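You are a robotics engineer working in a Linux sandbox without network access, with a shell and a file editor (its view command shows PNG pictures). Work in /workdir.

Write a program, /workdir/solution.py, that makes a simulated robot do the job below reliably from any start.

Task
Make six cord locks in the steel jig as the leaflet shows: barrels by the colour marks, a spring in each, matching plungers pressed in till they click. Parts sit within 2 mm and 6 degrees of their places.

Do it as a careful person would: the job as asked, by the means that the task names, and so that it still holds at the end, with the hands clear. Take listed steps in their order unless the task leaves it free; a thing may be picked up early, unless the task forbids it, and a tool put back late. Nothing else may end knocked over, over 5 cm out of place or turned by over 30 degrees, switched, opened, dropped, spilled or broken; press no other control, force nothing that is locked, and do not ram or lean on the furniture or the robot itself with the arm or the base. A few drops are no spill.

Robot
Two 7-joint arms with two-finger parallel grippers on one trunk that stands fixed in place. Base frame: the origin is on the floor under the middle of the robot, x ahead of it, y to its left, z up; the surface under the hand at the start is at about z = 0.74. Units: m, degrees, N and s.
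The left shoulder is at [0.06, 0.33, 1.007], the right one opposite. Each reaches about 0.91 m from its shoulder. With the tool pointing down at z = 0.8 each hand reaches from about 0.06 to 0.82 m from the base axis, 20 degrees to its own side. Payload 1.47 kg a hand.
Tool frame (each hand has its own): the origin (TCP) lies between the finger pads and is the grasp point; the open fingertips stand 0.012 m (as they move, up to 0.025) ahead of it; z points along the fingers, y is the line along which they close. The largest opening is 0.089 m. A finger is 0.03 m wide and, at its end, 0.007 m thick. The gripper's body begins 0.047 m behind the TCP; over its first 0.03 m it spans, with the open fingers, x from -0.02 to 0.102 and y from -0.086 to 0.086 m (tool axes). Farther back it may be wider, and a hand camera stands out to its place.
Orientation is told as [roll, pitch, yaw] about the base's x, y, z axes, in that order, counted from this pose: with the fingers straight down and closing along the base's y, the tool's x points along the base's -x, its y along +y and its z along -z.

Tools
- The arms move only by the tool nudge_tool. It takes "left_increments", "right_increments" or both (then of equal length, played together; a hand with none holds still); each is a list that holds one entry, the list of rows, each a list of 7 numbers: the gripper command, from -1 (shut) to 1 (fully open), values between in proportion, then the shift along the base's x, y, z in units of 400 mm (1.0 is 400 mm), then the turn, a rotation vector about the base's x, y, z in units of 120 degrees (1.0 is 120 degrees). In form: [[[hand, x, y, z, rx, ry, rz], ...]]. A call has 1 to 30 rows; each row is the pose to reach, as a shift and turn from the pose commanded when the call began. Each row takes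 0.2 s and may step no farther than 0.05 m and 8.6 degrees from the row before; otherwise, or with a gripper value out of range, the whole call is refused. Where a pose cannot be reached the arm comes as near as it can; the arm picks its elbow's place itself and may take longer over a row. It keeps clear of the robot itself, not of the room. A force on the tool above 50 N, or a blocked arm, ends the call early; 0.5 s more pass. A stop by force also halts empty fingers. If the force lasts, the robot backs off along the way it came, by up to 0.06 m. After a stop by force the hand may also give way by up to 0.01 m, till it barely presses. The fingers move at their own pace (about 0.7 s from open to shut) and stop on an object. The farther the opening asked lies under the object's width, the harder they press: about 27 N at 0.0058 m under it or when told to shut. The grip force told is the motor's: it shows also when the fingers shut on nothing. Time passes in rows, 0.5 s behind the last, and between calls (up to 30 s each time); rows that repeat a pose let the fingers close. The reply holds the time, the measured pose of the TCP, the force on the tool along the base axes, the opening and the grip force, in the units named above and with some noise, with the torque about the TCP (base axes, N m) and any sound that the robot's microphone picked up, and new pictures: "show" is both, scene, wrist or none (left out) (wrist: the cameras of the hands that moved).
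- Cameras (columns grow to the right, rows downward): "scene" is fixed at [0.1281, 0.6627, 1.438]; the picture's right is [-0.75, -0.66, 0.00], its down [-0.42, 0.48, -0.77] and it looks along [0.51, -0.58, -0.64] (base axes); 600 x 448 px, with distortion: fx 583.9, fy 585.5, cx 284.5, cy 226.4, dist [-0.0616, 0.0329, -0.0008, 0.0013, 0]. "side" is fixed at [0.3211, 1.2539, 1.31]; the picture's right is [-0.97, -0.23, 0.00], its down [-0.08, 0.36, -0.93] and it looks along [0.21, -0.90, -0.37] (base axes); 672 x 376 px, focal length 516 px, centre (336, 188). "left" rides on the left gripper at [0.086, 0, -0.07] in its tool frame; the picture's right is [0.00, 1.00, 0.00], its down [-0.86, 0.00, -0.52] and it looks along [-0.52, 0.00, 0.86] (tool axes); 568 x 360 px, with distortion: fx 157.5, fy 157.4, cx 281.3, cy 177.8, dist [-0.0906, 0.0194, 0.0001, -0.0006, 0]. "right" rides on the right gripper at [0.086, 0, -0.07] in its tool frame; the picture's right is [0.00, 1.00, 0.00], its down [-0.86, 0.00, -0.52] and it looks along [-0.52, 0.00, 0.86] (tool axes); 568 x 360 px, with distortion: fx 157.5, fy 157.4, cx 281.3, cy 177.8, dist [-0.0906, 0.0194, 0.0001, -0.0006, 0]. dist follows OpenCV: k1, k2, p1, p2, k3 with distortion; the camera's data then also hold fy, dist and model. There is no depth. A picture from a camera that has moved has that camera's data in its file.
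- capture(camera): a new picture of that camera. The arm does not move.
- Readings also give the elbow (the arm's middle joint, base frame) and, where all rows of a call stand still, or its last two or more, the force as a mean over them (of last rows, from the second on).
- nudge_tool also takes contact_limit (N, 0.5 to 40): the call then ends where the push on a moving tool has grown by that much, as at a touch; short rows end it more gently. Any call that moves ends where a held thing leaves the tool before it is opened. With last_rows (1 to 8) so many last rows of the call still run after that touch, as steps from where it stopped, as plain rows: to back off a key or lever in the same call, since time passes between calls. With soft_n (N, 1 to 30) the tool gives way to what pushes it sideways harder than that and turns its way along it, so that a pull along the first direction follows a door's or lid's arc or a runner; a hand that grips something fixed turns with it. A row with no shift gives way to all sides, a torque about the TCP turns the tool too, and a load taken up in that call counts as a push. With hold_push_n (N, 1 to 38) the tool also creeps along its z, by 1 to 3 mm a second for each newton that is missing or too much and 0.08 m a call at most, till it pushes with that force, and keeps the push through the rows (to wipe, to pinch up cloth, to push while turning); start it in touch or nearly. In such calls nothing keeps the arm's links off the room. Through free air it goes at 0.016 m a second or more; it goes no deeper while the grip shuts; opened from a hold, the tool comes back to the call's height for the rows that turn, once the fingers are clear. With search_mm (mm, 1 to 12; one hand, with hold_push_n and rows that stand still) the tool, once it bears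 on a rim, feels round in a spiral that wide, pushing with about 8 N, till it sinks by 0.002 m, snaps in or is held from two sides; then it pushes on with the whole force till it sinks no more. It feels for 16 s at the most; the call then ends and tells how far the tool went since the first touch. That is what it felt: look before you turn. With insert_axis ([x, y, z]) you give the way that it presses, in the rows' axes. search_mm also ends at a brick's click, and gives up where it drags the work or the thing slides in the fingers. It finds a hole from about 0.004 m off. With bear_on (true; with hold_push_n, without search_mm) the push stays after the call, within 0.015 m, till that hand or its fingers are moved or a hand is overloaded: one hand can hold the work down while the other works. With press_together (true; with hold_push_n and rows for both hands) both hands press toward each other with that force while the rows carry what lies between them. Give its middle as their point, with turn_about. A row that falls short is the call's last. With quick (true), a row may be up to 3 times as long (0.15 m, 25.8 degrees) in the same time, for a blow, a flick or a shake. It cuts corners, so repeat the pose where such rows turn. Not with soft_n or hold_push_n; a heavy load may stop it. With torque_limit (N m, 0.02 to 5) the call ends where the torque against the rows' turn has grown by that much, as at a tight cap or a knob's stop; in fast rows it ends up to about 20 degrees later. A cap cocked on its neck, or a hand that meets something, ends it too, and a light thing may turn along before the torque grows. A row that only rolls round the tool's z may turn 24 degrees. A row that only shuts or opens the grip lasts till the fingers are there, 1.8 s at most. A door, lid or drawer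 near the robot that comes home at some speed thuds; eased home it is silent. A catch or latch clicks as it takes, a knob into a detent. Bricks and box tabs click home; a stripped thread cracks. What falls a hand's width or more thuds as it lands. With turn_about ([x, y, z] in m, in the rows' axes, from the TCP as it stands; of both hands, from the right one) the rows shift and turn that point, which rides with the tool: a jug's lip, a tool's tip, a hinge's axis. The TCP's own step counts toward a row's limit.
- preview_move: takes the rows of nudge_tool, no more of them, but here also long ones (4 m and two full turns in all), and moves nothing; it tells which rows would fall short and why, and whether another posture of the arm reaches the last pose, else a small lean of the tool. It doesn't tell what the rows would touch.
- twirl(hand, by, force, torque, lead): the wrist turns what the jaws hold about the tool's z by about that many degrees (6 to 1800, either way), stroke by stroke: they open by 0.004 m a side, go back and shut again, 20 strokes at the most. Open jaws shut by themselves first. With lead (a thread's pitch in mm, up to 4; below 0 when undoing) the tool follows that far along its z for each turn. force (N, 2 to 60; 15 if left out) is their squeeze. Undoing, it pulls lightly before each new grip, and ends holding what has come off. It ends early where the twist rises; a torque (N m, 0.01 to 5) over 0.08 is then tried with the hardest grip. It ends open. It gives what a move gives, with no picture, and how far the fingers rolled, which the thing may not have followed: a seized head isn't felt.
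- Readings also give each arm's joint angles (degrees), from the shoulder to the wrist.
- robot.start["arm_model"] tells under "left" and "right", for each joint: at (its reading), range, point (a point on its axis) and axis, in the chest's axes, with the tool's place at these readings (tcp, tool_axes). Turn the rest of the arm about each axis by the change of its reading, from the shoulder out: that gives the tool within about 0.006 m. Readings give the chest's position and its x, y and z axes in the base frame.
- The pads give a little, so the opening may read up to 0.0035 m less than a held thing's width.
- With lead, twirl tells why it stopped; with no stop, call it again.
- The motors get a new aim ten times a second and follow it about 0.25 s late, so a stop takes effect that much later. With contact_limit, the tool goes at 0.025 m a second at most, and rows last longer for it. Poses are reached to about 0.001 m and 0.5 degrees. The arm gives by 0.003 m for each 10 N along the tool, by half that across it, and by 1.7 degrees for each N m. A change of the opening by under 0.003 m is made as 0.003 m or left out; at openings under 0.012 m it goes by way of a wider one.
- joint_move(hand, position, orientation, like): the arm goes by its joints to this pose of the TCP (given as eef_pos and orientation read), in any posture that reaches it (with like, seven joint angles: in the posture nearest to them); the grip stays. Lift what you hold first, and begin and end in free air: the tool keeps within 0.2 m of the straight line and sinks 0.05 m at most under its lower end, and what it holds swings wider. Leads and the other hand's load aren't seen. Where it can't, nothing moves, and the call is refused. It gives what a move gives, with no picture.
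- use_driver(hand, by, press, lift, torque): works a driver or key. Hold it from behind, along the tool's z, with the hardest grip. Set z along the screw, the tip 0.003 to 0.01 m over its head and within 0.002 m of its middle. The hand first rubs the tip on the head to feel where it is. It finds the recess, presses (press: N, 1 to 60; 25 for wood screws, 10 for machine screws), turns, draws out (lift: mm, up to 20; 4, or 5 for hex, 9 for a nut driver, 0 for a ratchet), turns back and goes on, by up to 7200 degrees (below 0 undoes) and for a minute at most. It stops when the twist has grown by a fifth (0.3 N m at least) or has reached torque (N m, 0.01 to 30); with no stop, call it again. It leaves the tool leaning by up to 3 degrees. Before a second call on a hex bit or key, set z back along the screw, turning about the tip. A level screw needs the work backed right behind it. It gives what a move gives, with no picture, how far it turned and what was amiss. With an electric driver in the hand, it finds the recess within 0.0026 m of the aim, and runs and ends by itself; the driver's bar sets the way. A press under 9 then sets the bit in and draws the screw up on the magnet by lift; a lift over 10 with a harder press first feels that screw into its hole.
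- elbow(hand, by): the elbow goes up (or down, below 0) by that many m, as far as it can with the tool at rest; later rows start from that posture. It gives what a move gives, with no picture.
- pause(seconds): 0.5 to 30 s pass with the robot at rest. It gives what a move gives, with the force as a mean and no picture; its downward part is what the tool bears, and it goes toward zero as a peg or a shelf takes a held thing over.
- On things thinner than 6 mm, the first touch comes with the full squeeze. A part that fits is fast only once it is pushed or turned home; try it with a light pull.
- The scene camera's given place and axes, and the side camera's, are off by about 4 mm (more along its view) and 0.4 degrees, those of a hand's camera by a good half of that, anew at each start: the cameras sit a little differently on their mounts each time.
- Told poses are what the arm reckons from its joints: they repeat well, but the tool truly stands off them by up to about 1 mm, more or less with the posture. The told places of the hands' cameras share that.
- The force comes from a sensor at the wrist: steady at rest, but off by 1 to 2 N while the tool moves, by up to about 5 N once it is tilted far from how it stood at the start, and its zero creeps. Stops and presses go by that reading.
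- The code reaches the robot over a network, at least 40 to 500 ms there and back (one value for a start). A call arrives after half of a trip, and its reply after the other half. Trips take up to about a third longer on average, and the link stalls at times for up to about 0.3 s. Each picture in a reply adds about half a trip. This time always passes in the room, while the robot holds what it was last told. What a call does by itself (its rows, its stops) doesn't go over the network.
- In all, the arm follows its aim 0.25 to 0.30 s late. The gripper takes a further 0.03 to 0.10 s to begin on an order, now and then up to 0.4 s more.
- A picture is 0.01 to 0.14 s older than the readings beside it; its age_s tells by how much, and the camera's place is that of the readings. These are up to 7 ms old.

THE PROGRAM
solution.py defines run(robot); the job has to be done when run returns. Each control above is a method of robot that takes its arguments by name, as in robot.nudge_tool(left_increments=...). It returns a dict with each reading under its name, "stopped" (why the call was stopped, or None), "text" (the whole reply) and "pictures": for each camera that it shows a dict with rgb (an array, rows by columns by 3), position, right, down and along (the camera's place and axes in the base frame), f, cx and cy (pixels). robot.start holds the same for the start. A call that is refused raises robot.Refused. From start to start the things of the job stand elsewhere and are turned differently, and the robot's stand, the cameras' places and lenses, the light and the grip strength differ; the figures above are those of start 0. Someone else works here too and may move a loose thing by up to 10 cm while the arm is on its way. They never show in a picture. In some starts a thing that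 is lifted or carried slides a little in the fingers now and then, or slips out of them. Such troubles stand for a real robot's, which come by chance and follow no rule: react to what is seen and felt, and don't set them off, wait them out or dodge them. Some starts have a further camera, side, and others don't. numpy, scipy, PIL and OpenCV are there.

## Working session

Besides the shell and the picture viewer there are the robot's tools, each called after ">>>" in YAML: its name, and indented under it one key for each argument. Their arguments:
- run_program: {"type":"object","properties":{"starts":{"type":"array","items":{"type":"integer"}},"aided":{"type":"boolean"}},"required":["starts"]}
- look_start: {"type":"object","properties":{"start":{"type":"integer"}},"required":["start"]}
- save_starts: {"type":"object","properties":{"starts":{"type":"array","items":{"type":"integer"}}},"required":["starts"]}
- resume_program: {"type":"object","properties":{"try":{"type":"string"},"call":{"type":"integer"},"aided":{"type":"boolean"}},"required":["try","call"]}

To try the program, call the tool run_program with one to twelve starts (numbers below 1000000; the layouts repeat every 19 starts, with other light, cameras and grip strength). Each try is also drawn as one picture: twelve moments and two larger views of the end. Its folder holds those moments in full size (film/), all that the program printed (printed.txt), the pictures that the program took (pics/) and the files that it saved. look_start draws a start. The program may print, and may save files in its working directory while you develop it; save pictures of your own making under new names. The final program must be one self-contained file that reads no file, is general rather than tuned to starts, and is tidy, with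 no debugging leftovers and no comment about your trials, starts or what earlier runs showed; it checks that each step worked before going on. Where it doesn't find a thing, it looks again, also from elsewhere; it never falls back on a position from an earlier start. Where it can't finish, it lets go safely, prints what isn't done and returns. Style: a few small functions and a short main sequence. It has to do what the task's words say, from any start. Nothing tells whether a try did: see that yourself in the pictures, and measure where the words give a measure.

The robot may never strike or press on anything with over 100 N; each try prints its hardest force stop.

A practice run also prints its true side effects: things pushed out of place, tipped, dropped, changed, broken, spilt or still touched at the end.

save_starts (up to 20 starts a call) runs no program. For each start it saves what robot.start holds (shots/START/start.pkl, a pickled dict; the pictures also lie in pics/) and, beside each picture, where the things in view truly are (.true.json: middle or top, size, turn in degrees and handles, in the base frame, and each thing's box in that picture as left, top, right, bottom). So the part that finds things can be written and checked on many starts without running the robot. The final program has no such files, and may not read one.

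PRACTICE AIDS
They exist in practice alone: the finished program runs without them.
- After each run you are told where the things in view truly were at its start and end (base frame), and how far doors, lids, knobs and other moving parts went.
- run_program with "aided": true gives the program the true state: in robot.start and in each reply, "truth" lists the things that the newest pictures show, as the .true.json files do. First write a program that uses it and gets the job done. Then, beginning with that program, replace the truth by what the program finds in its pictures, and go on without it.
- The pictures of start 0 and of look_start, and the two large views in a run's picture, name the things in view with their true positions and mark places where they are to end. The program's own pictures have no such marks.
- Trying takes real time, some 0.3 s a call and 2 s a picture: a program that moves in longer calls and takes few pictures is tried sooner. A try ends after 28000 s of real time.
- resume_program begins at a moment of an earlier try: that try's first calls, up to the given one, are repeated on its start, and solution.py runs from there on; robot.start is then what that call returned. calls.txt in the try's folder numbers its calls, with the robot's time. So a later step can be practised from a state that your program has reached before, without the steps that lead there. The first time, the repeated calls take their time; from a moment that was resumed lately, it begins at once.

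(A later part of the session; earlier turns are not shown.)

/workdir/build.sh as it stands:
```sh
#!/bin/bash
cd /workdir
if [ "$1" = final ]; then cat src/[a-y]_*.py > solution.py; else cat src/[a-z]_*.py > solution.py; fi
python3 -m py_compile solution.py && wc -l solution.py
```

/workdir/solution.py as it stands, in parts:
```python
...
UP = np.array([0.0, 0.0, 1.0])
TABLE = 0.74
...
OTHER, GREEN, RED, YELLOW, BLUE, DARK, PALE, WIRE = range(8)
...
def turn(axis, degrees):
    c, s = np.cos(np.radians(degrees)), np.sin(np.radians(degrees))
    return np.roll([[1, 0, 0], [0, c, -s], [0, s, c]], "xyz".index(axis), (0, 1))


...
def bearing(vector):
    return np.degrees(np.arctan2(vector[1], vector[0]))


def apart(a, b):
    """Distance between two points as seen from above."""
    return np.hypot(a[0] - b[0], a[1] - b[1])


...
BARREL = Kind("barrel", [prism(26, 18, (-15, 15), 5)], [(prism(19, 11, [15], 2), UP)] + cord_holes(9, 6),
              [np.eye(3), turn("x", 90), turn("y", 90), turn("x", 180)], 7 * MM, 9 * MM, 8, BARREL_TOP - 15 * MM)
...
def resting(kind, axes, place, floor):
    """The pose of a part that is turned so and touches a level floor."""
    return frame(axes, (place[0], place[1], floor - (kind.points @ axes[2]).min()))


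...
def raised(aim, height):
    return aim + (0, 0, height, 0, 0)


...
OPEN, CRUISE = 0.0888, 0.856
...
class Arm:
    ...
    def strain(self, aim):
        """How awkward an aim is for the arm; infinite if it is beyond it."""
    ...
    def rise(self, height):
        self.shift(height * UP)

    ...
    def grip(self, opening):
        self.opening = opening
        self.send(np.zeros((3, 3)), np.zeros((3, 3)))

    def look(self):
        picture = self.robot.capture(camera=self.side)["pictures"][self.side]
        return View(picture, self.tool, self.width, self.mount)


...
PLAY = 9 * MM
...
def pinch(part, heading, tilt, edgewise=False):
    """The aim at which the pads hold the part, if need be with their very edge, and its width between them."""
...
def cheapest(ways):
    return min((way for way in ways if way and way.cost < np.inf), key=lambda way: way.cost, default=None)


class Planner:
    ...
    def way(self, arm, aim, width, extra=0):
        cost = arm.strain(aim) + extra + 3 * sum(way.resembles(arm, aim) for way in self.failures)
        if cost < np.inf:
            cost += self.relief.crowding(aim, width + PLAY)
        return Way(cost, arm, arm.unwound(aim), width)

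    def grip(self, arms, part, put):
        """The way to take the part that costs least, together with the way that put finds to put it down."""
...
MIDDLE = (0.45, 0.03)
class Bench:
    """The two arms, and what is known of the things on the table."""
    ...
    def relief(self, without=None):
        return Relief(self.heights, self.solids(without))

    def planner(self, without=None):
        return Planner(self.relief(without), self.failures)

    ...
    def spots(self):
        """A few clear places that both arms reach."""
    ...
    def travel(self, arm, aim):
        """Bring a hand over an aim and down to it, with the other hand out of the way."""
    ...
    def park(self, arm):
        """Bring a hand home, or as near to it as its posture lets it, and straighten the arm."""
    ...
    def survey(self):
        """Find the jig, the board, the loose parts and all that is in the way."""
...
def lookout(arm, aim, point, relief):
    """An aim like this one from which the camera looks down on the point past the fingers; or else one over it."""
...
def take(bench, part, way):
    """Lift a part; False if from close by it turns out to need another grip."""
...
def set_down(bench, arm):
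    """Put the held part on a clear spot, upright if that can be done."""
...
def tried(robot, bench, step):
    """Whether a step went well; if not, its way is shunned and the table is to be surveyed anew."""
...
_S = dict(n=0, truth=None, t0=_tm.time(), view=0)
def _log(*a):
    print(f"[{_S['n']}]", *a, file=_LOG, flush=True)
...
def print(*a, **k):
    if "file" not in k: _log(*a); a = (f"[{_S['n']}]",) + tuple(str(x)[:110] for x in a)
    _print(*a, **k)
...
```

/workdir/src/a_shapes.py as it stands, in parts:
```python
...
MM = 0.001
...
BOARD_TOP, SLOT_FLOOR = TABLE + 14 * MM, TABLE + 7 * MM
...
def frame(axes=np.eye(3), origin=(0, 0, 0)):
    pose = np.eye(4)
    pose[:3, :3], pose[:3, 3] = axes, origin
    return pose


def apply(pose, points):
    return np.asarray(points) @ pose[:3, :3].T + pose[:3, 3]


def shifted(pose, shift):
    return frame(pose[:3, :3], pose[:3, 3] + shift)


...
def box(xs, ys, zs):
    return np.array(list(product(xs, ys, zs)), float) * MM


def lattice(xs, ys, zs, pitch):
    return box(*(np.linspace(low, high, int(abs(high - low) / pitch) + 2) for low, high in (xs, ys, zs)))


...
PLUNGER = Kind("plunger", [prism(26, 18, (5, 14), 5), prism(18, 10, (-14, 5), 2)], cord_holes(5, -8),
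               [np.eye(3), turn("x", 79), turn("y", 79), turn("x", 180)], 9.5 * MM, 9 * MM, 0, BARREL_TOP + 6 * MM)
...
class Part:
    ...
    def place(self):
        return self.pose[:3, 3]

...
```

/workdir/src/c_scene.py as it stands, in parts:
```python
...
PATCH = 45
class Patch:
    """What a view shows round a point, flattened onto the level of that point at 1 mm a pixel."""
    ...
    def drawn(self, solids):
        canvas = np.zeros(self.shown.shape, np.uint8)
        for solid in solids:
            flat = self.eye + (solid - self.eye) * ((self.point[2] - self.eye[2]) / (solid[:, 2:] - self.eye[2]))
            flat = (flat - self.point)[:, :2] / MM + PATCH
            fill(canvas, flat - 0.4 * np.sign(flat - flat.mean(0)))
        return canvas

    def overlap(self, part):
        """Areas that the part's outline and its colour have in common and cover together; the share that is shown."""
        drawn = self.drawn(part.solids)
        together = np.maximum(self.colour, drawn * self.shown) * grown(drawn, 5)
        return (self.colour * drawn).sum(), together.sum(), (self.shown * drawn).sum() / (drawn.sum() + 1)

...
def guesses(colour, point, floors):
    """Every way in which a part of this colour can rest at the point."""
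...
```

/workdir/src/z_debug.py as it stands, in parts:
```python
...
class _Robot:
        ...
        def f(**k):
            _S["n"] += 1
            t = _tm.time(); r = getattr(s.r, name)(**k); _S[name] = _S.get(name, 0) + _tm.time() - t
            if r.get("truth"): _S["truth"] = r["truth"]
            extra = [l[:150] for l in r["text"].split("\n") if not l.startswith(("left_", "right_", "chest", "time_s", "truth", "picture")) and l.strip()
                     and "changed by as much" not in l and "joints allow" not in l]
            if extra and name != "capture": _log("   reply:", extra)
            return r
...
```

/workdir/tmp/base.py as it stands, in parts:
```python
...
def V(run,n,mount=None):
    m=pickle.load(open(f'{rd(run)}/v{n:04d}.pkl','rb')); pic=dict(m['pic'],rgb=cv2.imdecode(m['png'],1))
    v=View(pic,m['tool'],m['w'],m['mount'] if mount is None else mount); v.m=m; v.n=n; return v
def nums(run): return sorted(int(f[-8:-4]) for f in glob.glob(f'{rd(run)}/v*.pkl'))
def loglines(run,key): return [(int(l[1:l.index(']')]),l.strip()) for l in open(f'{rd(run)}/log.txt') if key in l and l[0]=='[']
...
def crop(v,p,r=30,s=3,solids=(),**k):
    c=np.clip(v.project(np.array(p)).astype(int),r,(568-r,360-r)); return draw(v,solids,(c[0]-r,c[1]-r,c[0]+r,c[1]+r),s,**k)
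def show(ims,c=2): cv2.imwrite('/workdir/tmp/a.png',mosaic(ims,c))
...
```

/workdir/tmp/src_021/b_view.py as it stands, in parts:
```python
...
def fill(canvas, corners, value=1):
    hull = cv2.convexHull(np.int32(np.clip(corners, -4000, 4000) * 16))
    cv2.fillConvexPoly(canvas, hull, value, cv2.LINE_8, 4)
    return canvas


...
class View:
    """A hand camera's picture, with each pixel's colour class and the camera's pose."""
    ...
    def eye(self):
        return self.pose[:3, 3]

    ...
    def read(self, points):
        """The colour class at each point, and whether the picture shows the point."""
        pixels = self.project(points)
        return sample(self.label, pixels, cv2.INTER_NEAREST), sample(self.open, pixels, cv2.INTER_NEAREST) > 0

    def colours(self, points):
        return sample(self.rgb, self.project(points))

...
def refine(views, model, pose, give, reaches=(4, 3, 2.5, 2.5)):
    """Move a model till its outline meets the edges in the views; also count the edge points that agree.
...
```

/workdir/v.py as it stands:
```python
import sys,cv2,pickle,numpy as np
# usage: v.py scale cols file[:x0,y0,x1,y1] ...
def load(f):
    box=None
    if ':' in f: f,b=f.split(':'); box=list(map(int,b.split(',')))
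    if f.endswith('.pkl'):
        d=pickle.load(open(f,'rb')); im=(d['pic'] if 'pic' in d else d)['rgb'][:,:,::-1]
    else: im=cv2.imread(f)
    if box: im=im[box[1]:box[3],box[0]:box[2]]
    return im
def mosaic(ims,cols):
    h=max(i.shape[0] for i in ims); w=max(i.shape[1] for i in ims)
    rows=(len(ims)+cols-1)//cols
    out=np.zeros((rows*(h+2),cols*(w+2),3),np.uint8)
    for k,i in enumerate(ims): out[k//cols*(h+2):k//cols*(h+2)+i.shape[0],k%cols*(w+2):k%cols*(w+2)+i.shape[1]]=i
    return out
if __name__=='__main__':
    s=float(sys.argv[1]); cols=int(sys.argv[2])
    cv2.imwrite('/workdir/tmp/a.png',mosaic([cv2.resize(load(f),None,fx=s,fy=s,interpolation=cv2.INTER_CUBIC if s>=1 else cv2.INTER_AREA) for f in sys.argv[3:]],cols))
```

```bash
cd /workdir; cat > tmp/exp10.py <<'E'

_hd=headings; _W=dict(w=None)
def headings(part):
    hs=_hd(part)
    if _W["w"] is None: return hs
    return [h for h in hs if (pinch(part,h,0)[1]>0.022)==_W["w"]]
def _looks(b,part,tag):
    base=bearing(part.pose[:3,2]) if abs(part.pose[2,2])<0.5 else bearing(part.pose[:3,0])
    for dh,tilt in ((0,0),(180,0),(90,0),(0,60),(180,60)) if abs(part.pose[2,2])<0.5 else ((0,0),(90,0),(0,60),(180,60)):
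        aim,w=pinch(part,base+dh,tilt); way=cheapest(b.planner(part).way(a,aim,w) for a in b.arms)
        if not way: continue
        arm=way.arm
        try:
            if arm.contorted: b.park(arm)
            arm.opening=w+PLAY
            behind = way.aim + (*turn("z", way.aim[3])[:2, 0] * -0.09, CRUISE - way.aim[2], 0, 0)
            b.travel(arm, behind if tilt>30 and arm.strain(behind)<np.inf else lookout(arm, way.aim, part.place, b.relief())); arm.look(); n=_S["n"]
            b.travel(arm, raised(way.aim, 0.03)); arm.look()
            _log("DATA",tag,part.colour,n,_S["n"],dh,tilt,np.round(part.pose,4).tolist())
        except Trouble: arm.rise(0.03); b.park(arm)
def _flip(b,part):
    part.jammed=True; pl=b.planner(part); way=pl.grip(b.arms,part,partial(pl.onto,b.spots()))
    global examine
    old=examine
    if not part.upright and abs(part.pose[2,2])<0.5:
        def examine(b,p,w): w.arm.opening=w.width+PLAY; b.travel(w.arm,raised(w.aim,0.03)); return p
    try: ok=take(b,part,way)
    finally: examine=old
    set_down(b,way.arm); p=b.parts[-1]
    z=p.pose[:3,2]*(1,1,0) if abs(p.pose[2,2])<0.5 else UP*np.sign(p.pose[2,2]); z=z/np.linalg.norm(z)
    R=Rotation.align_vectors([z],[p.pose[:3,2]])[0].as_matrix()@p.pose[:3,:3]
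    p.pose=resting(BARREL,R,p.place,TABLE); return p
def _one(b,i):
    cands=sorted([p for p in b.parts if p.kind is BARREL and p.pose[2,2]>0.9 and not p.jammed],key=lambda p:(p.colour!=[RED,YELLOW,BLUE][(i+int(b.jig.pose[0,3]*1000))%3],apart(p.place,MIDDLE)))
    _W["w"]=bool(i%2); p=cands[0]
    for _ in range(2):
        p=_flip(b,p)
        if abs(p.pose[2,2])<0.5: break
    _looks(b,p,"lying")
    if i>=2:
        for _ in range(2):
            p=_flip(b,p)
            if p.pose[2,2]<-0.5: break
        _looks(b,p,"down" if p.pose[2,2]<-0.5 else "lying")
def _exp(robot):
    b=Bench(robot); b.survey()
    for i in (2,3,0,1):
        try: _one(b,i)
        except Exception as e:
            print("skip",i,repr(e)); _W["w"]=None; tried(robot,b,clear_hands)
    _W["w"]=None
    for p in b.parts:
        if p.jammed: _log("LEFT",p.colour,np.round(p.pose,4).tolist()); p.jammed=False
    b.survey()
_run=_exp
E
./build.sh && cat tmp/exp10.py >> solution.py
```

```text
1421 solution.py
```

>>> run_program:
  starts: [1,5,8,12]
  aided: true

```text
start 1: the program ran to its end; ended at 366 s after 193 calls; force stops 0; side effects: none; picture: runs/035_start1/film.png
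truly, at the start (base frame, m): steel lock jig middle [0.626, 0.221, 0.75], turned 36.0 degrees; red flat barrel middle [0.618, 0.455, 0.755], turned -110.0 degrees; large lock spring middle [0.574, 0.032, 0.756], turned -91.0 degrees; blue flat barrel middle [0.573, 0.455, 0.755], turned 150.0 degrees; large lock spring middle [0.574, 0.001, 0.756], turned -41.0 degrees; yellow flat barrel middle [0.396, 0.381, 0.755], turned -86.0 degrees; large lock spring middle [0.573, -0.03, 0.756], turned 9.0 degrees; blue flat barrel middle [0.687, 0.442, 0.755], turned -75.0 degrees; large lock spring middle [0.43, -0.082, 0.749], turned 97.0 degrees; yellow flat barrel middle [0.806, 0.455, 0.755], turned 173.0 degrees; large lock spring middle [0.573, -0.092, 0.756], turned 109.0 degrees; red flat barrel middle [0.577, 0.393, 0.755], turned 71.0 degrees; large lock spring middle [0.505, -0.191, 0.749], turned 143.0 degrees; red flat plunger middle [0.673, -0.047, 0.761], turned -91.0 degrees; blue flat plunger middle [0.628, 0.012, 0.761], turned -91.0 degrees; yellow flat plunger middle [0.798, -0.182, 0.748], turned -9.0 degrees
truly, at the end (base frame, m): steel lock jig middle [0.626, 0.221, 0.75], turned 36.0 degrees; red flat barrel middle [0.618, 0.455, 0.755], turned -110.0 degrees; large lock spring middle [0.574, 0.032, 0.756], turned -91.0 degrees; blue flat barrel middle [0.364, 0.161, 0.749], turned 92.0 degrees; large lock spring middle [0.574, 0.001, 0.756], turned -41.0 degrees; yellow flat barrel middle [0.36, 0.02, 0.755], turned -44.0 degrees; large lock spring middle [0.573, -0.03, 0.756], turned 9.0 degrees; blue flat barrel middle [0.443, 0.1, 0.753], turned 113.0 degrees; large lock spring middle [0.43, -0.082, 0.749], turned 97.0 degrees; yellow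 flat barrel middle [0.806, 0.455, 0.755], turned 173.0 degrees; large lock spring middle [0.573, -0.092, 0.756], turned 109.0 degrees; red flat barrel middle [0.443, 0.261, 0.749], turned 90.0 degrees; large lock spring middle [0.505, -0.191, 0.749], turned 143.0 degrees; red flat plunger middle [0.673, -0.047, 0.761], turned -91.0 degrees; blue flat plunger middle [0.628, 0.012, 0.761], turned -91.0 degrees; yellow flat plunger middle [0.798, -0.182, 0.748], turned -9.0 degrees
[114] skip 3 AttributeError("'NoneType' object has no attribute 'top'")
[193] calls 193 real s 352 moves 237 pics 47

start 5: the program ran to its end; ended at 254 s after 138 calls; force stops 0; side effects: none; picture: runs/035_start5/film.png
truly, at the start (base frame, m): steel lock jig middle [0.568, 0.143, 0.75], turned 174.0 degrees; red flat barrel middle [0.393, 0.188, 0.755], turned 124.0 degrees; large lock spring middle [0.39, 0.05, 0.749], turned 86.0 degrees; blue flat barrel middle [0.616, 0.387, 0.755], turned 143.0 degrees; large lock spring middle [0.518, -0.058, 0.756], turned -40.0 degrees; yellow flat barrel middle [0.43, 0.273, 0.755], turned 112.0 degrees; large lock spring middle [0.518, -0.089, 0.756], turned 10.0 degrees; blue flat barrel middle [0.659, 0.325, 0.755], turned -5.0 degrees; large lock spring middle [0.518, -0.12, 0.756], turned 60.0 degrees; yellow flat barrel middle [0.485, 0.482, 0.755], turned -126.0 degrees; large lock spring middle [0.378, -0.201, 0.749], turned 122.0 degrees; red flat barrel middle [0.667, 0.236, 0.755], turned -112.0 degrees; large lock spring middle [0.324, -0.119, 0.749], turned -118.0 degrees; red flat plunger middle [0.665, -0.23, 0.748], turned 132.0 degrees; blue flat plunger middle [0.572, -0.047, 0.761], turned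 -90.0 degrees; yellow flat plunger middle [0.723, -0.135, 0.748], turned -69.0 degrees
truly, at the end (base frame, m): steel lock jig middle [0.568, 0.143, 0.75], turned 174.0 degrees; red flat barrel middle [0.369, 0.119, 0.753], turned -3.0 degrees; large lock spring middle [0.39, 0.05, 0.749], turned 86.0 degrees; blue flat barrel middle [0.616, 0.387, 0.755], turned 143.0 degrees; large lock spring middle [0.518, -0.058, 0.756], turned -40.0 degrees; yellow flat barrel middle [0.361, 0.24, 0.749], turned 93.0 degrees; large lock spring middle [0.518, -0.089, 0.756], turned 10.0 degrees; blue flat barrel middle [0.628, 0.017, 0.749], turned -89.0 degrees; large lock spring middle [0.518, -0.12, 0.756], turned 60.0 degrees; yellow flat barrel middle [0.461, 0.039, 0.753], turned -3.0 degrees; large lock spring middle [0.378, -0.201, 0.749], turned 122.0 degrees; red flat barrel middle [0.667, 0.236, 0.755], turned -112.0 degrees; large lock spring middle [0.324, -0.119, 0.749], turned -118.0 degrees; red flat plunger middle [0.665, -0.23, 0.748], turned 132.0 degrees; blue flat plunger middle [0.572, -0.047, 0.761], turned -90.0 degrees; yellow flat plunger middle [0.723, -0.135, 0.748], turned -69.0 degrees
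[37] skip 2 AttributeError("'NoneType' object has no attribute 'top'")
[55] skip 3 AttributeError("'NoneType' object has no attribute 'top'")
[138] calls 138 real s 247 moves 160 pics 28

start 8: the program ran to its end; ended at 435 s after 179 calls; force stops 0; side effects: none; picture: runs/035_start8/film.png
truly, at the start (base frame, m): steel lock jig middle [0.555, 0.17, 0.75], turned -90.0 degrees; red flat barrel middle [0.485, 0.298, 0.755], turned -110.0 degrees; large lock spring middle [0.436, 0.068, 0.749], turned 94.0 degrees; blue flat barrel middle [0.658, 0.433, 0.755], turned 174.0 degrees; large lock spring middle [0.518, -0.058, 0.756], turned -40.0 degrees; yellow flat barrel middle [0.589, 0.54, 0.755], turned 177.0 degrees; large lock spring middle [0.469, -0.073, 0.749], turned -40.0 degrees; blue flat barrel middle [0.778, 0.343, 0.755], turned -138.0 degrees; large lock spring middle [0.518, -0.12, 0.756], turned 60.0 degrees; yellow flat barrel middle [0.686, 0.487, 0.755], turned 77.0 degrees; large lock spring middle [0.401, -0.059, 0.749], turned -140.0 degrees; red flat barrel middle [0.635, 0.336, 0.755], turned 180.0 degrees; large lock spring middle [0.462, -0.107, 0.749], turned -76.0 degrees; red flat plunger middle [0.665, -0.053, 0.748], turned 26.0 degrees; blue flat plunger middle [0.572, -0.047, 0.761], turned -90.0 degrees; yellow flat plunger middle [0.733, -0.2, 0.748], turned -48.0 degrees
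truly, at the end (base frame, m): steel lock jig middle [0.555, 0.17, 0.75], turned -90.0 degrees; red flat barrel middle [0.447, 0.16, 0.749], turned -91.0 degrees; large lock spring middle [0.436, 0.068, 0.749], turned 94.0 degrees; blue flat barrel middle [0.366, 0.221, 0.749], turned 95.0 degrees; large lock spring middle [0.518, -0.058, 0.756], turned -40.0 degrees; yellow flat barrel middle [0.589, 0.54, 0.755], turned 177.0 degrees; large lock spring middle [0.469, -0.073, 0.749], turned -40.0 degrees; blue flat barrel middle [0.778, 0.343, 0.755], turned -138.0 degrees; large lock spring middle [0.518, -0.12, 0.756], turned 60.0 degrees; yellow flat barrel middle [0.361, 0.02, 0.755], turned -135.0 degrees; large lock spring middle [0.401, -0.059, 0.749], turned -140.0 degrees; red flat barrel middle [0.635, 0.336, 0.755], turned 180.0 degrees; large lock spring middle [0.462, -0.107, 0.749], turned -76.0 degrees; red flat plunger middle [0.665, -0.053, 0.748], turned 26.0 degrees; blue flat plunger middle [0.572, -0.047, 0.761], turned -90.0 degrees; yellow flat plunger middle [0.733, -0.2, 0.748], turned -48.0 degrees
[133] skip 3 Trouble('the hand fell short of its aim')
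[135] skip 0 AttributeError("'NoneType' object has no attribute 'arm'")
[157] skip 1 AttributeError("'NoneType' object has no attribute 'top'")
[179] calls 179 real s 391 moves 271 pics 49

start 12: the program ran to its end; ended at 409 s after 168 calls; force stops 0; side effects: none; picture: runs/035_start12/film.png
truly, at the start (base frame, m): steel lock jig middle [0.568, 0.248, 0.75], turned 67.0 degrees; red flat barrel middle [0.465, 0.433, 0.755], turned 174.0 degrees; large lock spring middle [0.407, 0.096, 0.749], turned -143.0 degrees; blue flat barrel middle [0.656, 0.419, 0.755], turned 84.0 degrees; large lock spring middle [0.461, 0.075, 0.749], turned -90.0 degrees; yellow flat barrel middle [0.397, 0.455, 0.755], turned 16.0 degrees; large lock spring middle [0.518, -0.039, 0.756], turned 10.0 degrees; blue flat barrel middle [0.713, 0.371, 0.755], turned 170.0 degrees; large lock spring middle [0.518, -0.07, 0.756], turned 60.0 degrees; yellow flat barrel middle [0.699, 0.537, 0.755], turned 153.0 degrees; large lock spring middle [0.518, -0.101, 0.756], turned 110.0 degrees; red flat barrel middle [0.712, 0.441, 0.755], turned -11.0 degrees; large lock spring middle [0.474, -0.102, 0.745], turned 105.0 degrees; red flat plunger middle [0.757, -0.067, 0.748], turned 13.0 degrees; blue flat plunger middle [0.572, 0.003, 0.761], turned -90.0 degrees; yellow flat plunger middle [0.715, -0.045, 0.748], turned -83.0 degrees
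truly, at the end (base frame, m): steel lock jig middle [0.568, 0.248, 0.75], turned 67.0 degrees; red flat barrel middle [0.382, 0.001, 0.749], turned 92.0 degrees; large lock spring middle [0.407, 0.096, 0.749], turned -143.0 degrees; blue flat barrel middle [0.656, 0.419, 0.755], turned 84.0 degrees; large lock spring middle [0.461, 0.075, 0.749], turned -90.0 degrees; yellow flat barrel middle [0.443, 0.021, 0.749], turned -89.0 degrees; large lock spring middle [0.518, -0.039, 0.756], turned 10.0 degrees; blue flat barrel middle [0.362, 0.181, 0.753], turned -4.0 degrees; large lock spring middle [0.518, -0.07, 0.756], turned 60.0 degrees; yellow flat barrel middle [0.699, 0.537, 0.755], turned 153.0 degrees; large lock spring middle [0.518, -0.101, 0.756], turned 110.0 degrees; red flat barrel middle [0.442, 0.26, 0.753], turned 115.0 degrees; large lock spring middle [0.474, -0.102, 0.745], turned 105.0 degrees; red flat plunger middle [0.757, -0.067, 0.748], turned 13.0 degrees; blue flat plunger middle [0.572, 0.003, 0.761], turned -90.0 degrees; yellow flat plunger middle [0.715, -0.045, 0.748], turned -83.0 degrees
[57] skip 2 Trouble('the hand fell short of its aim')
[105] skip 3 Trouble('the hand fell short of its aim')
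[146] skip 1 AttributeError("'NoneType' object has no attribute 'top'")
[168] calls 168 real s 357 moves 242 pics 49
```

```bash
cd /workdir; grep -h "GO FAILED" runs/035*/log.txt | sed 's/\.0\b//g; s/, /,/g' | cut -c1-260; cat > tmp/ds.py <<'E'
exec(open('/workdir/tmp/base.py').read())
def dataset():
    D=[]
    for run in sorted(glob.glob('/workdir/runs/035*')):
        run=run.split('/')[-1]
        for n,l in loglines(run,'DATA'):
            m=re.search(r'DATA (\w+) (\d) (\d+) (\d+) (\d+) (\d+) (\[.*\])',l); pose=np.array(eval(m[7]))
            t=min((t for t in V(run,int(m[4])).m['truth'] if 'barrel' in t['name']),key=lambda t:apart(t['centre'],pose[:3,3]))
            if apart(t['centre'],pose[:3,3])>0.012 or abs(t['tilt']-(180 if m[1]=='down' else 90))>10: print('skip',run,n,t['tilt']); continue
            D.append((run,int(m[3]),int(m[4]),int(m[2]),np.array(t['centre']),(TABLE,),'barrel',pose[:3,2],f'{m[1]} {m[5]} t{m[6]} z{t["centre"][2]}'))
    for a,b,d in ((77,79,0),(81,83,60),(87,89,0),(91,93,60)): D.append(('027_start2',a,b,RED,np.array([.482,.08,.753]),(TABLE,),'barrel',np.array([1,0,0]),f'lying spring t{d}'))
    D.append(('034_start2',121,123,RED,np.array([.36,.08,.753]),(TABLE,),'barrel',np.array([-.7,-.7,0]),'lying foot t60'))
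    for a,b in ((136,138),(182,184),(210,212)): D.append(('034_start2',a,b,RED,np.array([.38,.02,.755]),(TABLE,),'barrel',-UP,'down'))
    for run in sorted(glob.glob('/workdir/runs/021*')+glob.glob('/workdir/runs/035*')):
        run=run.split('/')[-1]; ns=nums(run)
        for n,l in loglines(run,'seen '):
            m=re.search(r'seen (barrel|plunger)(\d)@\[([-\d., ]+)\] up=\[([-\d., ]+)\] yaw=(-?\d+) q=([\d.]+) TRUE.* d=(\[.*\]).*tilt=(\d+)',l)
            if not m or float(m[6])<0.75 or n not in ns or n-2 not in ns or np.linalg.norm(eval(m[7]))>4: continue
            pl=np.array(eval(m[3]))/1000; up=np.array(eval(m[4]))
            if abs(np.degrees(np.arccos(np.clip(up[2],-1,1)))-int(m[8]))>15: print('odd',run,l[:150]); continue
            if m[1]=='barrel' and up[2]<0.9 and run[:3]=='035': continue
            fl=(SLOT_FLOOR,BOARD_TOP) if pl[2]>0.7585 and m[1]=='plunger' else (TABLE,)
            if pl[2]>0.763 and up[2]>0.9: continue
            D.append((run,n-2,n,int(m[2]),pl,fl,m[1],up,'log'))
    return D
if __name__=='__main__':
    D=dataset(); pickle.dump(D,open('/workdir/tmp/ds.pkl','wb'))
    import collections; print(collections.Counter((d[6],round(d[7][2],1),d[8][:5]) for d in D))
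E
python3 tmp/ds.py; nproc
```

```text
[53]    GO FAILED right ([380,-470,960,0,0],[-23.3,-23.1,-0.2,140.7,-0.3,62.3,-23.4]) -> [[380,-470,960,0,0],[251.9,180.9,856,-0,60],[251.9,180.9,856,-0,60]] at [252.4,173.1,856,0,59] [0,59.3,180] [121,30.7,-36.5,116.6,-56.4,52.9,130.4]  out of reach,approache
[57]    GO FAILED right ([380,-470,960,0,0],[-22.9,-23,-0.7,140.7,-0.3,62.3,-23.3]) -> [[380,-470,960,0,0],[341.9,180.7,856,-0,60],[341.9,180.7,799.3,-0,60]] at [342,166.6,858,-0,58] [0.1,58.5,179.9] [44.3,31.7,38.5,114.3,-89.2,73.9,135] approached as far as t
[105]    GO FAILED right ([384.3,-0,796.7,180,60],[16.8,56.7,21.2,74.8,14.4,101.6,-146.4]) -> [[384.3,-0,856,180,60],[361.1,0,856,-0,60],[361.1,0,796.7,-0,60]] at [364.2,0,855.2,29,60] [0.3,59.9,-150.6] [-30.3,-52.3,97.9,146.5,175.1,15.6,-112.3]  out of reach,
[128]    GO FAILED right ([380,-470,960,0,0],[-24.5,-23,0.9,140.7,0.2,62.4,-24]) -> [[380,-470,960,0,0],[251.7,220,856,-0,60],[251.7,220,856,-0,60]] at [262,162.1,863.9,-1,55] [-0.5,55,179.4] [60.9,24.2,28.2,117.5,-75.8,70.5,135.8] ut of reach,approached as fa
[133]    GO FAILED right ([380,-470,960,0,0],[-22.8,-23,-0.7,140.8,-0.3,62.2,-23.4]) -> [[380,-470,960,0,0],[341.7,220,856,-0,60],[341.7,220,796.7,-0,60]] at [344,168.8,862.5,-1,56] [-0.4,55.7,179.4] [45.2,29.7,36.1,113.6,-85.7,69.9,132.5] out of reach,approac
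skip 035_start5 112 90
skip 035_start5 118 90
Counter({('barrel', 1.0, 'log'): 79, ('plunger', 1.0, 'log'): 39, ('barrel', -0.0, 'lying'): 36, ('plunger', 0.2, 'log'): 27, ('barrel', -1.0, 'down '): 8, ('barrel', -1.0, 'down'): 3, ('plunger', -1.0, 'log'): 1})
2
```

```bash
cd /workdir; cat > tmp/t46.py <<'E'
exec(open('/workdir/tmp/base.py').read())
import os
D=pickle.load(open('/workdir/tmp/ds.pkl','rb'))
if not os.path.exists('/workdir/tmp/dv.pkl'):
    def small(v): v.m=None; v.shot=None; return v.__dict__
    pickle.dump([[small(V(d[0],d[1])),small(V(d[0],d[2]))] for d in D],open('/workdir/tmp/dv.pkl','wb'))
def mk(d): v=View.__new__(View); v.__dict__.update(d); return v
VS=[[mk(x) for x in p] for p in pickle.load(open('/workdir/tmp/dv.pkl','rb'))]
def evaluate(fn,sel=lambda d:True):
    bad=0;t=time.time();n=0;qs=[]
    for d,vs in zip(D,VS):
        if not sel(d): continue
        p=fn(vs,d[3],d[4],d[5]); n+=1; qs.append(p.quality)
        if p.kind.name!=d[6] or p.pose[:3,2]@d[7]<0.9:
            bad+=1; print(d[0][:3]+d[0][9:],d[2],'c',d[3],d[6],d[8],'->',p.kind.name,'dot %.1f'%(p.pose[:3,2]@d[7]),'z %.1f'%p.pose[2,2],'q %.2f'%p.quality)
    print('bad',bad,'of',n,'time each %.2f'%((time.time()-t)/n),'q min %.2f p5 %.2f'%(min(qs),np.percentile(qs,5)))
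if __name__=='__main__': evaluate(identify)
E
python3 tmp/t46.py; du -sh tmp/dv.pkl
```

```text
0351 45 c 3 barrel lying 180 t0 z0.753 -> barrel dot -1.0 z 0.0 q 0.89
0351 55 c 3 barrel lying 0 t60 z0.753 -> barrel dot -1.0 z -0.0 q 0.92
0351 88 c 3 barrel down 0 t60 z0.755 -> plunger dot -1.0 z 1.0 q 0.89
0351 95 c 3 barrel down 180 t60 z0.755 -> plunger dot -1.0 z 1.0 q 0.90
0351 141 c 4 barrel lying 180 t0 z0.753 -> barrel dot -1.0 z -0.0 q 0.86
0351 151 c 4 barrel lying 0 t60 z0.753 -> barrel dot -1.0 z 0.0 q 0.88
03512 96 c 2 barrel lying 0 t60 z0.749 -> barrel dot -1.0 z -0.0 q 0.90
0355 86 c 3 barrel lying 0 t60 z0.753 -> barrel dot -1.0 z -0.0 q 0.90
0358 58 c 3 barrel lying 0 t60 z0.753 -> barrel dot -1.0 z -0.0 q 0.86
0358 75 c 3 barrel down 0 t0 z0.755 -> plunger dot -1.0 z 1.0 q 0.87
0358 84 c 3 barrel down 0 t60 z0.755 -> plunger dot -1.0 z 1.0 q 0.89
0358 91 c 3 barrel down 180 t60 z0.755 -> plunger dot -1.0 z 1.0 q 0.89
0358 118 c 4 barrel lying 180 t0 z0.749 -> barrel dot -1.0 z 0.0 q 0.92
0272 83 c 2 barrel lying spring t60 -> barrel dot -1.0 z -0.0 q 0.89
0272 93 c 2 barrel lying spring t60 -> barrel dot -1.0 z 0.0 q 0.89
0342 123 c 2 barrel lying foot t60 -> barrel dot -1.0 z -0.0 q 0.83
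0342 138 c 2 barrel down -> plunger dot -1.0 z 1.0 q 0.88
0342 184 c 2 barrel down -> plunger dot -1.0 z 1.0 q 0.89
0342 212 c 2 barrel down -> plunger dot -1.0 z 1.0 q 0.89
bad 19 of 193 time each 0.19 q min 0.64 p5 0.84
1.1G	tmp/dv.pkl
```

```bash
cd /workdir; cat > tmp/t47.py <<'E'
__name__='x'
exec(open('/workdir/tmp/t46.py').read())
def cands(views,colour,point,floors,search=10):
    flats = [Patch(view, np.append(point[:2], TABLE + 15 * MM), colour) for view in views]
    best={}
    for part in guesses(colour, point, floors):
        fit = sum(cv2.matchTemplate(flat.evidence, np.float32(flat.drawn(part.solids)[search:-search, search:-search]),cv2.TM_CCORR) for flat in flats)
        _, score, _, shift = cv2.minMaxLoc(fit)
        key=(part.kind.name,*np.round(abs(part.pose[2,:3]),1),np.sign(round(part.pose[2,2],1)) if part.kind is PLUNGER else 0,part.surface)
        if score>best.get(key,(-1e9,))[0]: best[key]=(score, replace(part, pose=shifted(part.pose, np.append(np.subtract(shift, search), 0) * MM)))
    out=[]
    for s,p in sorted(best.values(),key=lambda e:-e[0])[:3]:
        p.pose,ag=refine(views,p.model,p.pose,(3,3,0.3,0.1,0.1,8),(3,2.5,2.5))
        c,t,sh=np.transpose([f.overlap(p) for f in flats])
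        fit=sum((f.evidence*f.drawn(p.solids)).sum() for f in flats)
        out.append((p,s,fit,ag,c.sum()/(t.sum()+1),c.sum()))
    return out,flats
if True:
  k=0
  for d,vs in zip(D,VS):
    if d[7][2]<-0.9 or (d[6]=='plunger' and d[7][2]>0.9 and d[5]==(TABLE,) and (k:=k+1)<14):
        o,_=cands(vs,d[3],d[4],d[5])
        print(d[0][:3]+d[0][9:],d[2],'c',d[3],d[6][0],d[8][:12].ljust(12),' | '.join(f"{p.kind.name[0]}{p.pose[2,2]:+.1f} s{s:.0f} f{f:.0f} ag{ag} q{q:.3f}" for p,s,f,ag,q,c in o[:2]))
E
python3 tmp/t47.py
```

```text
0351 72 c 3 b down 0 t0 z0 b+1.0 s1293 f1294 ag113 q0.918 | p+1.0 s1220 f1229 ag114 q0.869
0351 80 c 3 b down 90 t0 z b+1.0 s1330 f1348 ag105 q0.905 | p+1.0 s1310 f1308 ag101 q0.874
0351 88 c 3 b down 0 t60 z p+1.0 s1074 f1067 ag80 q0.886 | b+1.0 s1002 f1008 ag84 q0.852
0351 95 c 3 b down 180 t60 p+1.0 s944 f951 ag102 q0.904 | b+1.0 s939 f954 ag96 q0.909
0358 75 c 3 b down 0 t0 z0 p+1.0 s1140 f1142 ag114 q0.874 | b+1.0 s1132 f1141 ag118 q0.881
0358 79 c 3 b down 90 t0 z b+1.0 s1258 f1255 ag137 q0.886 | p+1.0 s1250 f1258 ag114 q0.880
0358 84 c 3 b down 0 t60 z p+1.0 s1104 f1101 ag89 q0.894 | b+1.0 s1029 f1044 ag100 q0.862
0358 91 c 3 b down 180 t60 p+1.0 s920 f906 ag108 q0.886 | b+1.0 s891 f894 ag101 q0.880
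0342 138 c 2 b down         p+1.0 s1102 f1078 ag117 q0.883 | b+1.0 s1008 f1023 ag124 q0.853
0342 184 c 2 b down         p+1.0 s1104 f1100 ag117 q0.892 | b+1.0 s1025 f1034 ag124 q0.855
0342 212 c 2 b down         p+1.0 s1242 f1238 ag113 q0.892 | b+1.0 s1188 f1201 ag113 q0.877
0210 411 c 2 p log          p+1.0 s1066 f1069 ag118 q0.890 | p-1.0 s872 f868 ag49 q0.742
0210 477 c 2 p log          p+1.0 s972 f981 ag121 q0.880 | p-1.0 s826 f792 ag61 q0.733
0210 571 c 3 p log          p+1.0 s1093 f1105 ag123 q0.918 | b+1.0 s953 f970 ag85 q0.832
0210 608 c 3 p log          p+1.0 s1020 f1030 ag121 q0.890 | b+1.0 s860 f855 ag76 q0.783
0210 634 c 3 p log          p+1.0 s1164 f1181 ag115 q0.915 | b+1.0 s961 f974 ag86 q0.797
0210 661 c 3 p log          p+1.0 s1130 f1160 ag108 q0.912 | p-1.0 s923 f895 ag43 q0.727
0210 690 c 3 p log          p+1.0 s1184 f1183 ag110 q0.907 | b+1.0 s992 f988 ag65 q0.799
0210 717 c 3 p log          p+1.0 s1088 f1091 ag100 q0.904 | b+1.0 s930 f908 ag64 q0.794
02110 287 c 4 p log          p+1.0 s989 f1003 ag124 q0.886 | p+0.2 s840 f829 ag45 q0.746
02110 361 c 2 p log          p+1.0 s1065 f1063 ag126 q0.907 | b+1.0 s909 f901 ag103 q0.805
02110 434 c 3 p log          p+1.0 s1082 f1097 ag116 q0.911 | b+1.0 s940 f948 ag71 q0.818
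02117 512 c 2 p log          p+1.0 s950 f950 ag125 q0.867 | p-1.0 s817 f798 ag44 q0.740
02117 550 c 3 p log          p+1.0 s1030 f1051 ag124 q0.900 | b+1.0 s875 f882 ag99 q0.797
0214 470 c 3 p log          p-1.0 s676 f669 ag122 q0.877 | p+0.2 s465 f433 ag56 q0.665
```

```bash
cd /workdir; cat > tmp/t48.py <<'E'
exec(open('/workdir/tmp/t47.py').read().split('if True:')[0])
ims=[]
for d,vs in zip(D,VS):
    if (d[0][:3],d[2]) in (('034',138),('035',88)):
        o,_=cands(vs,d[3],d[4],d[5])
        for v in vs:
            for p,*_ in o[:2]: ims.append(crop(v,d[4],r=26,s=6,solids=p.solids))
            ims.append(crop(v,d[4],r=26,s=6,lab=True,solids=o[1][0].solids))
show(ims,6)
E
python3 tmp/t48.py
```

```text
(no output)
```

View /workdir/tmp/a.png

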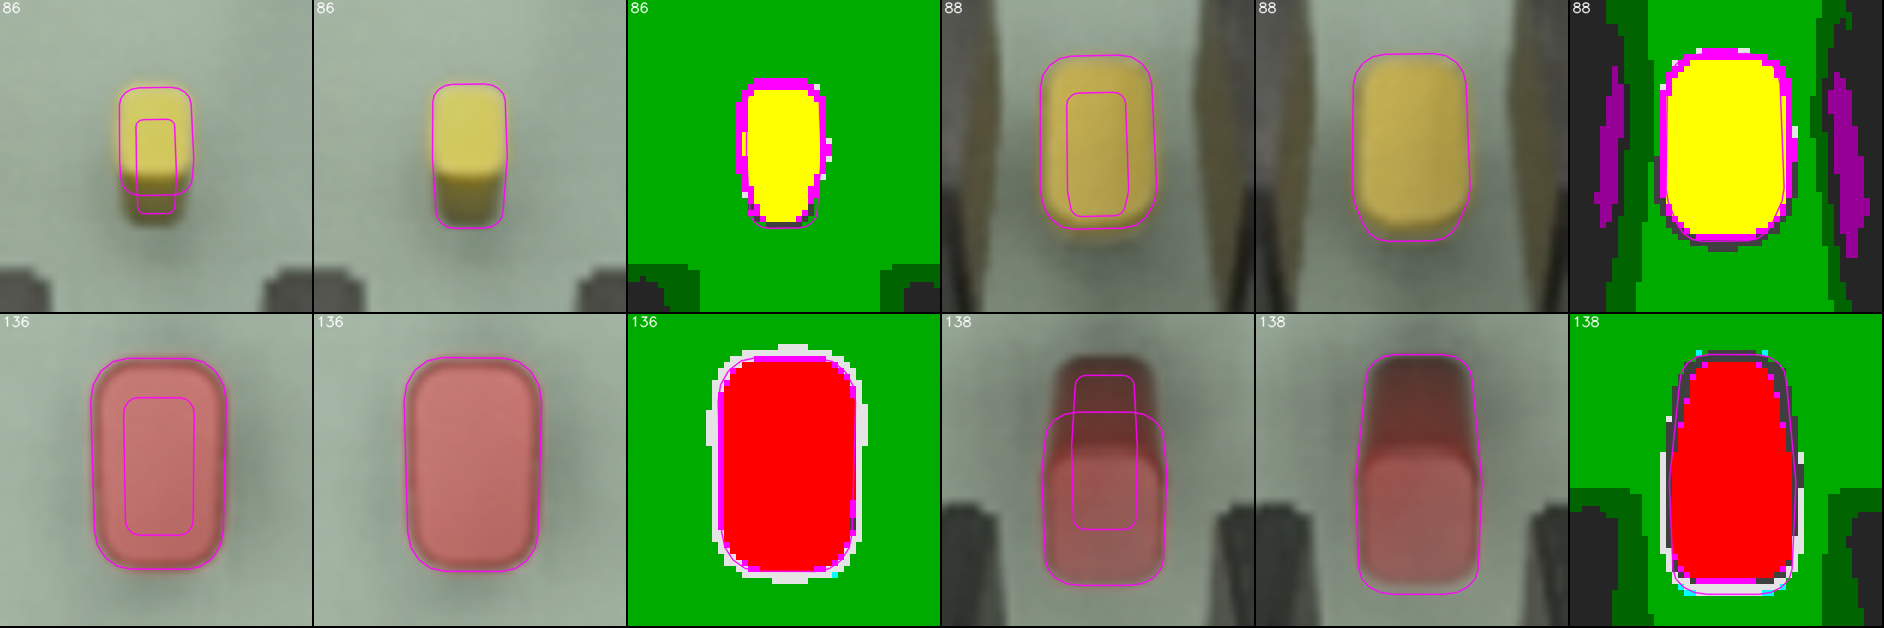

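```bash
cd /workdir; cat > tmp/t49.py <<'E'
exec(open('/workdir/tmp/t47.py').read().split('if True:')[0])
import collections
ER=[0.4]
def drawn(self, solids):
    canvas = np.zeros(self.shown.shape, np.uint8)
    for solid in solids:
        flat = self.eye + (solid - self.eye) * ((self.point[2] - self.eye[2]) / (solid[:, 2:] - self.eye[2]))
        flat = (flat - self.point)[:, :2] / MM + PATCH
        d=flat-flat.mean(0)
        fill(canvas, flat - ER[0] * (np.sign(d) if ER[1] else d/np.linalg.norm(d,axis=1)[:,None]*1.2))
    return canvas
Patch.drawn=drawn
for e in ([0.4,1],[0.9,1],[1.3,1],[0.9,0],[1.3,0]):
    ER[:]=e; M=collections.defaultdict(list); Q=[]
    for i,(d,vs) in enumerate(zip(D,VS)):
        if d[8]=='log' and d[6]=='barrel' and i%4: continue
        o,_=cands(vs,d[3],d[4],d[5])
        ok=[p.kind.name==d[6] and abs(abs(p.pose[2,2])-abs(d[7][2]))<0.3 and (d[6]=='barrel' or p.pose[2,2]*d[7][2]>0) and abs(p.place[2]-d[4][2])<0.002 for p,*_ in o]
        if not any(ok): print('none',d[0],d[2],d[8]); continue
        g=o[ok.index(True)]; w=[x for x,k in zip(o,ok) if not k] or [g]
        M[d[6],round(abs(d[7][2]))*int(np.sign(d[7][2]))].append((g[1]-max(x[1] for x in w),g[2]-max(x[2] for x in w))); Q.append(g[4])
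    print(e,'q',np.percentile(Q,(0,5,50)))
    for k,m in M.items(): m=np.array(m); print('   ',k,len(m),'coarse',np.sort(m[:,0])[:4].round(),np.median(m[:,0]).round(),'fine',np.sort(m[:,1])[:4].round())
E
python3 tmp/t49.py
```

```text
[0.4, 1] q [0.83 0.85 0.89]
    ('barrel', 0) 36 coarse [-33. -24. -20.   2.] 137.0 fine [-64. -29.   0.  25.]
    ('barrel', -1) 11 coarse [-94. -79. -76. -72.] -29.0 fine [-66. -59. -57. -56.]
    ('barrel', 1) 20 coarse [-64. -49. -46. -45.] -14.0 fine [-80. -40. -36. -29.]
    ('plunger', 1) 39 coarse [57. 97. 98. 98.] 155.0 fine [ 76. 106. 106. 117.]
    ('plunger', 0) 27 coarse [28. 70. 73. 76.] 139.0 fine [71. 72. 86. 93.]
    ('plunger', -1) 1 coarse [211.] 211.0 fine [206.]
[0.9, 1] q [0.81 0.85 0.9 ]
    ('barrel', 0) 36 coarse [-39.   8.  16.  18.] 135.0 fine [-47.   7.  17.  48.]
    ('barrel', -1) 11 coarse [-49. -13. -10.  -5.] 7.0 fine [-22. -18.  -9.  -5.]
    ('barrel', 1) 20 coarse [-18. -10.  -7.  16.] 41.0 fine [-34.  -2.  16.  22.]
    ('plunger', 1) 39 coarse [-48. -15.  -4.   2.] 131.0 fine [ 11.  73.  75. 101.]
    ('plunger', 0) 27 coarse [ 69.  97. 107. 117.] 158.0 fine [ 89. 119. 129. 136.]
    ('plunger', -1) 1 coarse [157.] 157.0 fine [161.]
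[1.3, 1] q [0.76 0.81 0.89]
    ('barrel', 0) 36 coarse [ 1. 28. 35. 39.] 133.0 fine [-11.  25.  25.  32.]
    ('barrel', -1) 11 coarse [-28.  -1.   2.   8.] 18.0 fine [-6.  7. 15. 21.]
    ('barrel', 1) 20 coarse [-7. 18. 18. 20.] 63.0 fine [-1. 14. 46. 56.]
    ('plunger', 1) 39 coarse [-127.  -87.  -60.  -39.] 119.0 fine [-63.  21.  35.  46.]
    ('plunger', 0) 27 coarse [ 21.  33.  61. 101.] 139.0 fine [ 72.  87. 117. 122.]
    ('plunger', -1) 1 coarse [114.] 114.0 fine [137.]
[0.9, 0] q [0.82 0.85 0.9 ]
    ('barrel', 0) 36 coarse [-15.   8.  28.  33.] 130.0 fine [-22.  -4.  23.  64.]
    ('barrel', -1) 11 coarse [-29. -22. -13. -12.] 14.0 fine [-24.  -5.  -3.  -1.]
    ('barrel', 1) 20 coarse [-26. -20. -14. -10.] 33.0 fine [-49.  -4.   5.  13.]
    ('plunger', 1) 39 coarse [-66. -18.   1.   8.] 128.0 fine [21. 81. 97. 98.]
    ('plunger', 0) 27 coarse [ 57. 101. 105. 106.] 174.0 fine [ 94.  95. 120. 121.]
    ('plunger', -1) 1 coarse [152.] 152.0 fine [166.]
[1.3, 0] q [0.77 0.82 0.89]
    ('barrel', 0) 36 coarse [16. 23. 44. 57.] 124.0 fine [23. 38. 55. 74.]
    ('barrel', -1) 11 coarse [-1.  4. 10. 16.] 43.0 fine [ 7. 16. 23. 34.]
    ('barrel', 1) 20 coarse [ 6.  8. 17. 21.] 68.0 fine [14. 16. 38. 49.]
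    ('plunger', 1) 39 coarse [-110.  -73.  -50.  -33.] 111.0 fine [-56.  20.  51.  66.]
    ('plunger', 0) 27 coarse [ 49.  59.  78. 102.] 161.0 fine [ 88. 102. 110. 117.]
    ('plunger', -1) 1 coarse [98.] 98.0 fine [126.]
```

```bash
cd /workdir; cat > tmp/t50.py <<'E'
exec(open('/workdir/tmp/t47.py').read().split('if True:')[0])
import collections
RING=np.vstack([lattice((-8,8),(s*7.2,s*7.2),(15,15),3)[::4] for s in (1,-1)]+[lattice((s*11.2,s*11.2),(-4,4),(15,15),3)[::4] for s in (1,-1)])
RING=np.vstack([box((-8,-4,0,4,8),(-7.2,7.2),[15]),box((-11.2,11.2),(-4,-2,0,2,4),[15])])
BORE=box((-6,-3,0,3,6),(-2.5,0,2.5),[15])
def lv(v,pose,pts): return np.log(v.colours(apply(pose,pts)).max(-1)+10)
def feats(v,pose):
    d=v.eye-pose[:3,3]; d/=np.linalg.norm(d); out=[]
    if d@pose[:3,2]>0.15:
        r,b=lv(v,pose,RING),lv(v,pose,BORE)
        out.append(('end',d@pose[:3,2],np.median(r)-np.median(b),min(r[:10].mean(),r[10:].mean())-np.percentile(b,25),np.percentile(r,25)-np.percentile(b,25)))
    for s in (1,-1):
        if s*d@pose[:3,1]>0.3:
            r,b=lv(v,pose,box((-5,5),[s*9],(3,6,9))),lv(v,pose,box((-1,1),[s*9],(5,7)))
            out.append(('cord',s*d@pose[:3,1],np.median(r)-np.median(b),0,0))
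    return out
R=collections.defaultdict(list)
for d,vs in zip(D,VS):
    if d[6]!='barrel': continue
    o,_=cands(vs,d[3],d[4],d[5])
    g=[p for p,*_ in o if p.kind is BARREL and abs(abs(p.pose[2,2])-abs(d[7][2]))<0.3 and abs(p.place[2]-d[4][2])<0.002][0]
    pose=g.pose if g.pose[:3,2]@d[7]>0 else g.pose@frame(turn('x',180))
    for v in vs:
        for tag,P in (('true',pose),('flip',pose@frame(turn('x',180)))):
            for f in feats(v,P): R[f[0],'lying' if abs(d[7][2])<0.5 else 'vert',tag,'graze' if f[1]<0.35 else 'good'].append(f[2:])
for k in sorted(R):
    a=np.array(R[k]); print(k,len(a),*[np.percentile(a[:,i],(0,10,50,90,100)) for i in range(3 if k[0]=='end' else 1)])
E
python3 tmp/t50.py
```

```text
Traceback (most recent call last):
  File "/workdir/tmp/t50.py", line 21, in <module>
    g=[p for p,*_ in o if p.kind is BARREL and abs(abs(p.pose[2,2])-abs(d[7][2]))<0.3 and abs(p.place[2]-d[4][2])<0.002][0]
      ~~~~~~~~~~~~~~~~~~~~~~~~~~~~~~~~~~~~~~~~~~~~~~~~~~~~~~~~~~~~~~~~~~~~~~~~~~~~~~~~~~~~~~~~~~~~~~~~~~~~~~~~~~~~~~~~~~^^^
IndexError: list index out of range
```

```bash
cd /workdir; sed -i 's/<0.002\]\[0\]/<0.002]\n    if not g: print("none",d[0],d[2],d[4],d[7]); continue\n    g=g[0]/' tmp/t50.py; python3 tmp/t50.py
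```

```text
none 021_start27 93 [0.59 0.54 0.75] [ 0. -0.  1.]
('cord', 'lying', 'flip', 'good') 28 [-0.05 -0.04 -0.    0.03  0.05]
('cord', 'lying', 'true', 'good') 28 [0.06 0.28 0.78 1.04 1.32]
('cord', 'vert', 'flip', 'good') 15 [-0.06 -0.02  0.03  0.06  0.08]
('cord', 'vert', 'flip', 'graze') 5 [-0.02 -0.01  0.06  0.06  0.06]
('cord', 'vert', 'true', 'good') 15 [-0.04  0.03  0.1   0.36  0.57]
('cord', 'vert', 'true', 'graze') 5 [-0.16 -0.12  0.    0.09  0.12]
('end', 'lying', 'flip', 'good') 10 [-0.09 -0.08 -0.    0.07  0.15] [-0.06 -0.04  0.01  0.08  0.12] [-0.14 -0.13 -0.07  0.04  0.07]
('end', 'lying', 'flip', 'graze') 8 [-0.01  0.01  0.04  0.06  0.07] [-0.04  0.    0.06  0.07  0.08] [-0.05 -0.05  0.03  0.05  0.06]
('end', 'lying', 'true', 'good') 12 [0.55 0.59 0.75 0.96 0.97] [0.66 0.7  0.83 0.96 1.01] [0.56 0.66 0.8  0.95 0.98]
('end', 'vert', 'flip', 'good') 22 [-0.08 -0.06 -0.04 -0.01  0.14] [-0.08 -0.07 -0.04  0.02  0.07] [-0.11 -0.09 -0.06 -0.03  0.1 ]
('end', 'vert', 'true', 'good') 156 [0.42 0.56 0.9  1.29 1.64] [0.53 0.71 0.98 1.41 1.94] [0.46 0.68 0.96 1.35 1.87]
```

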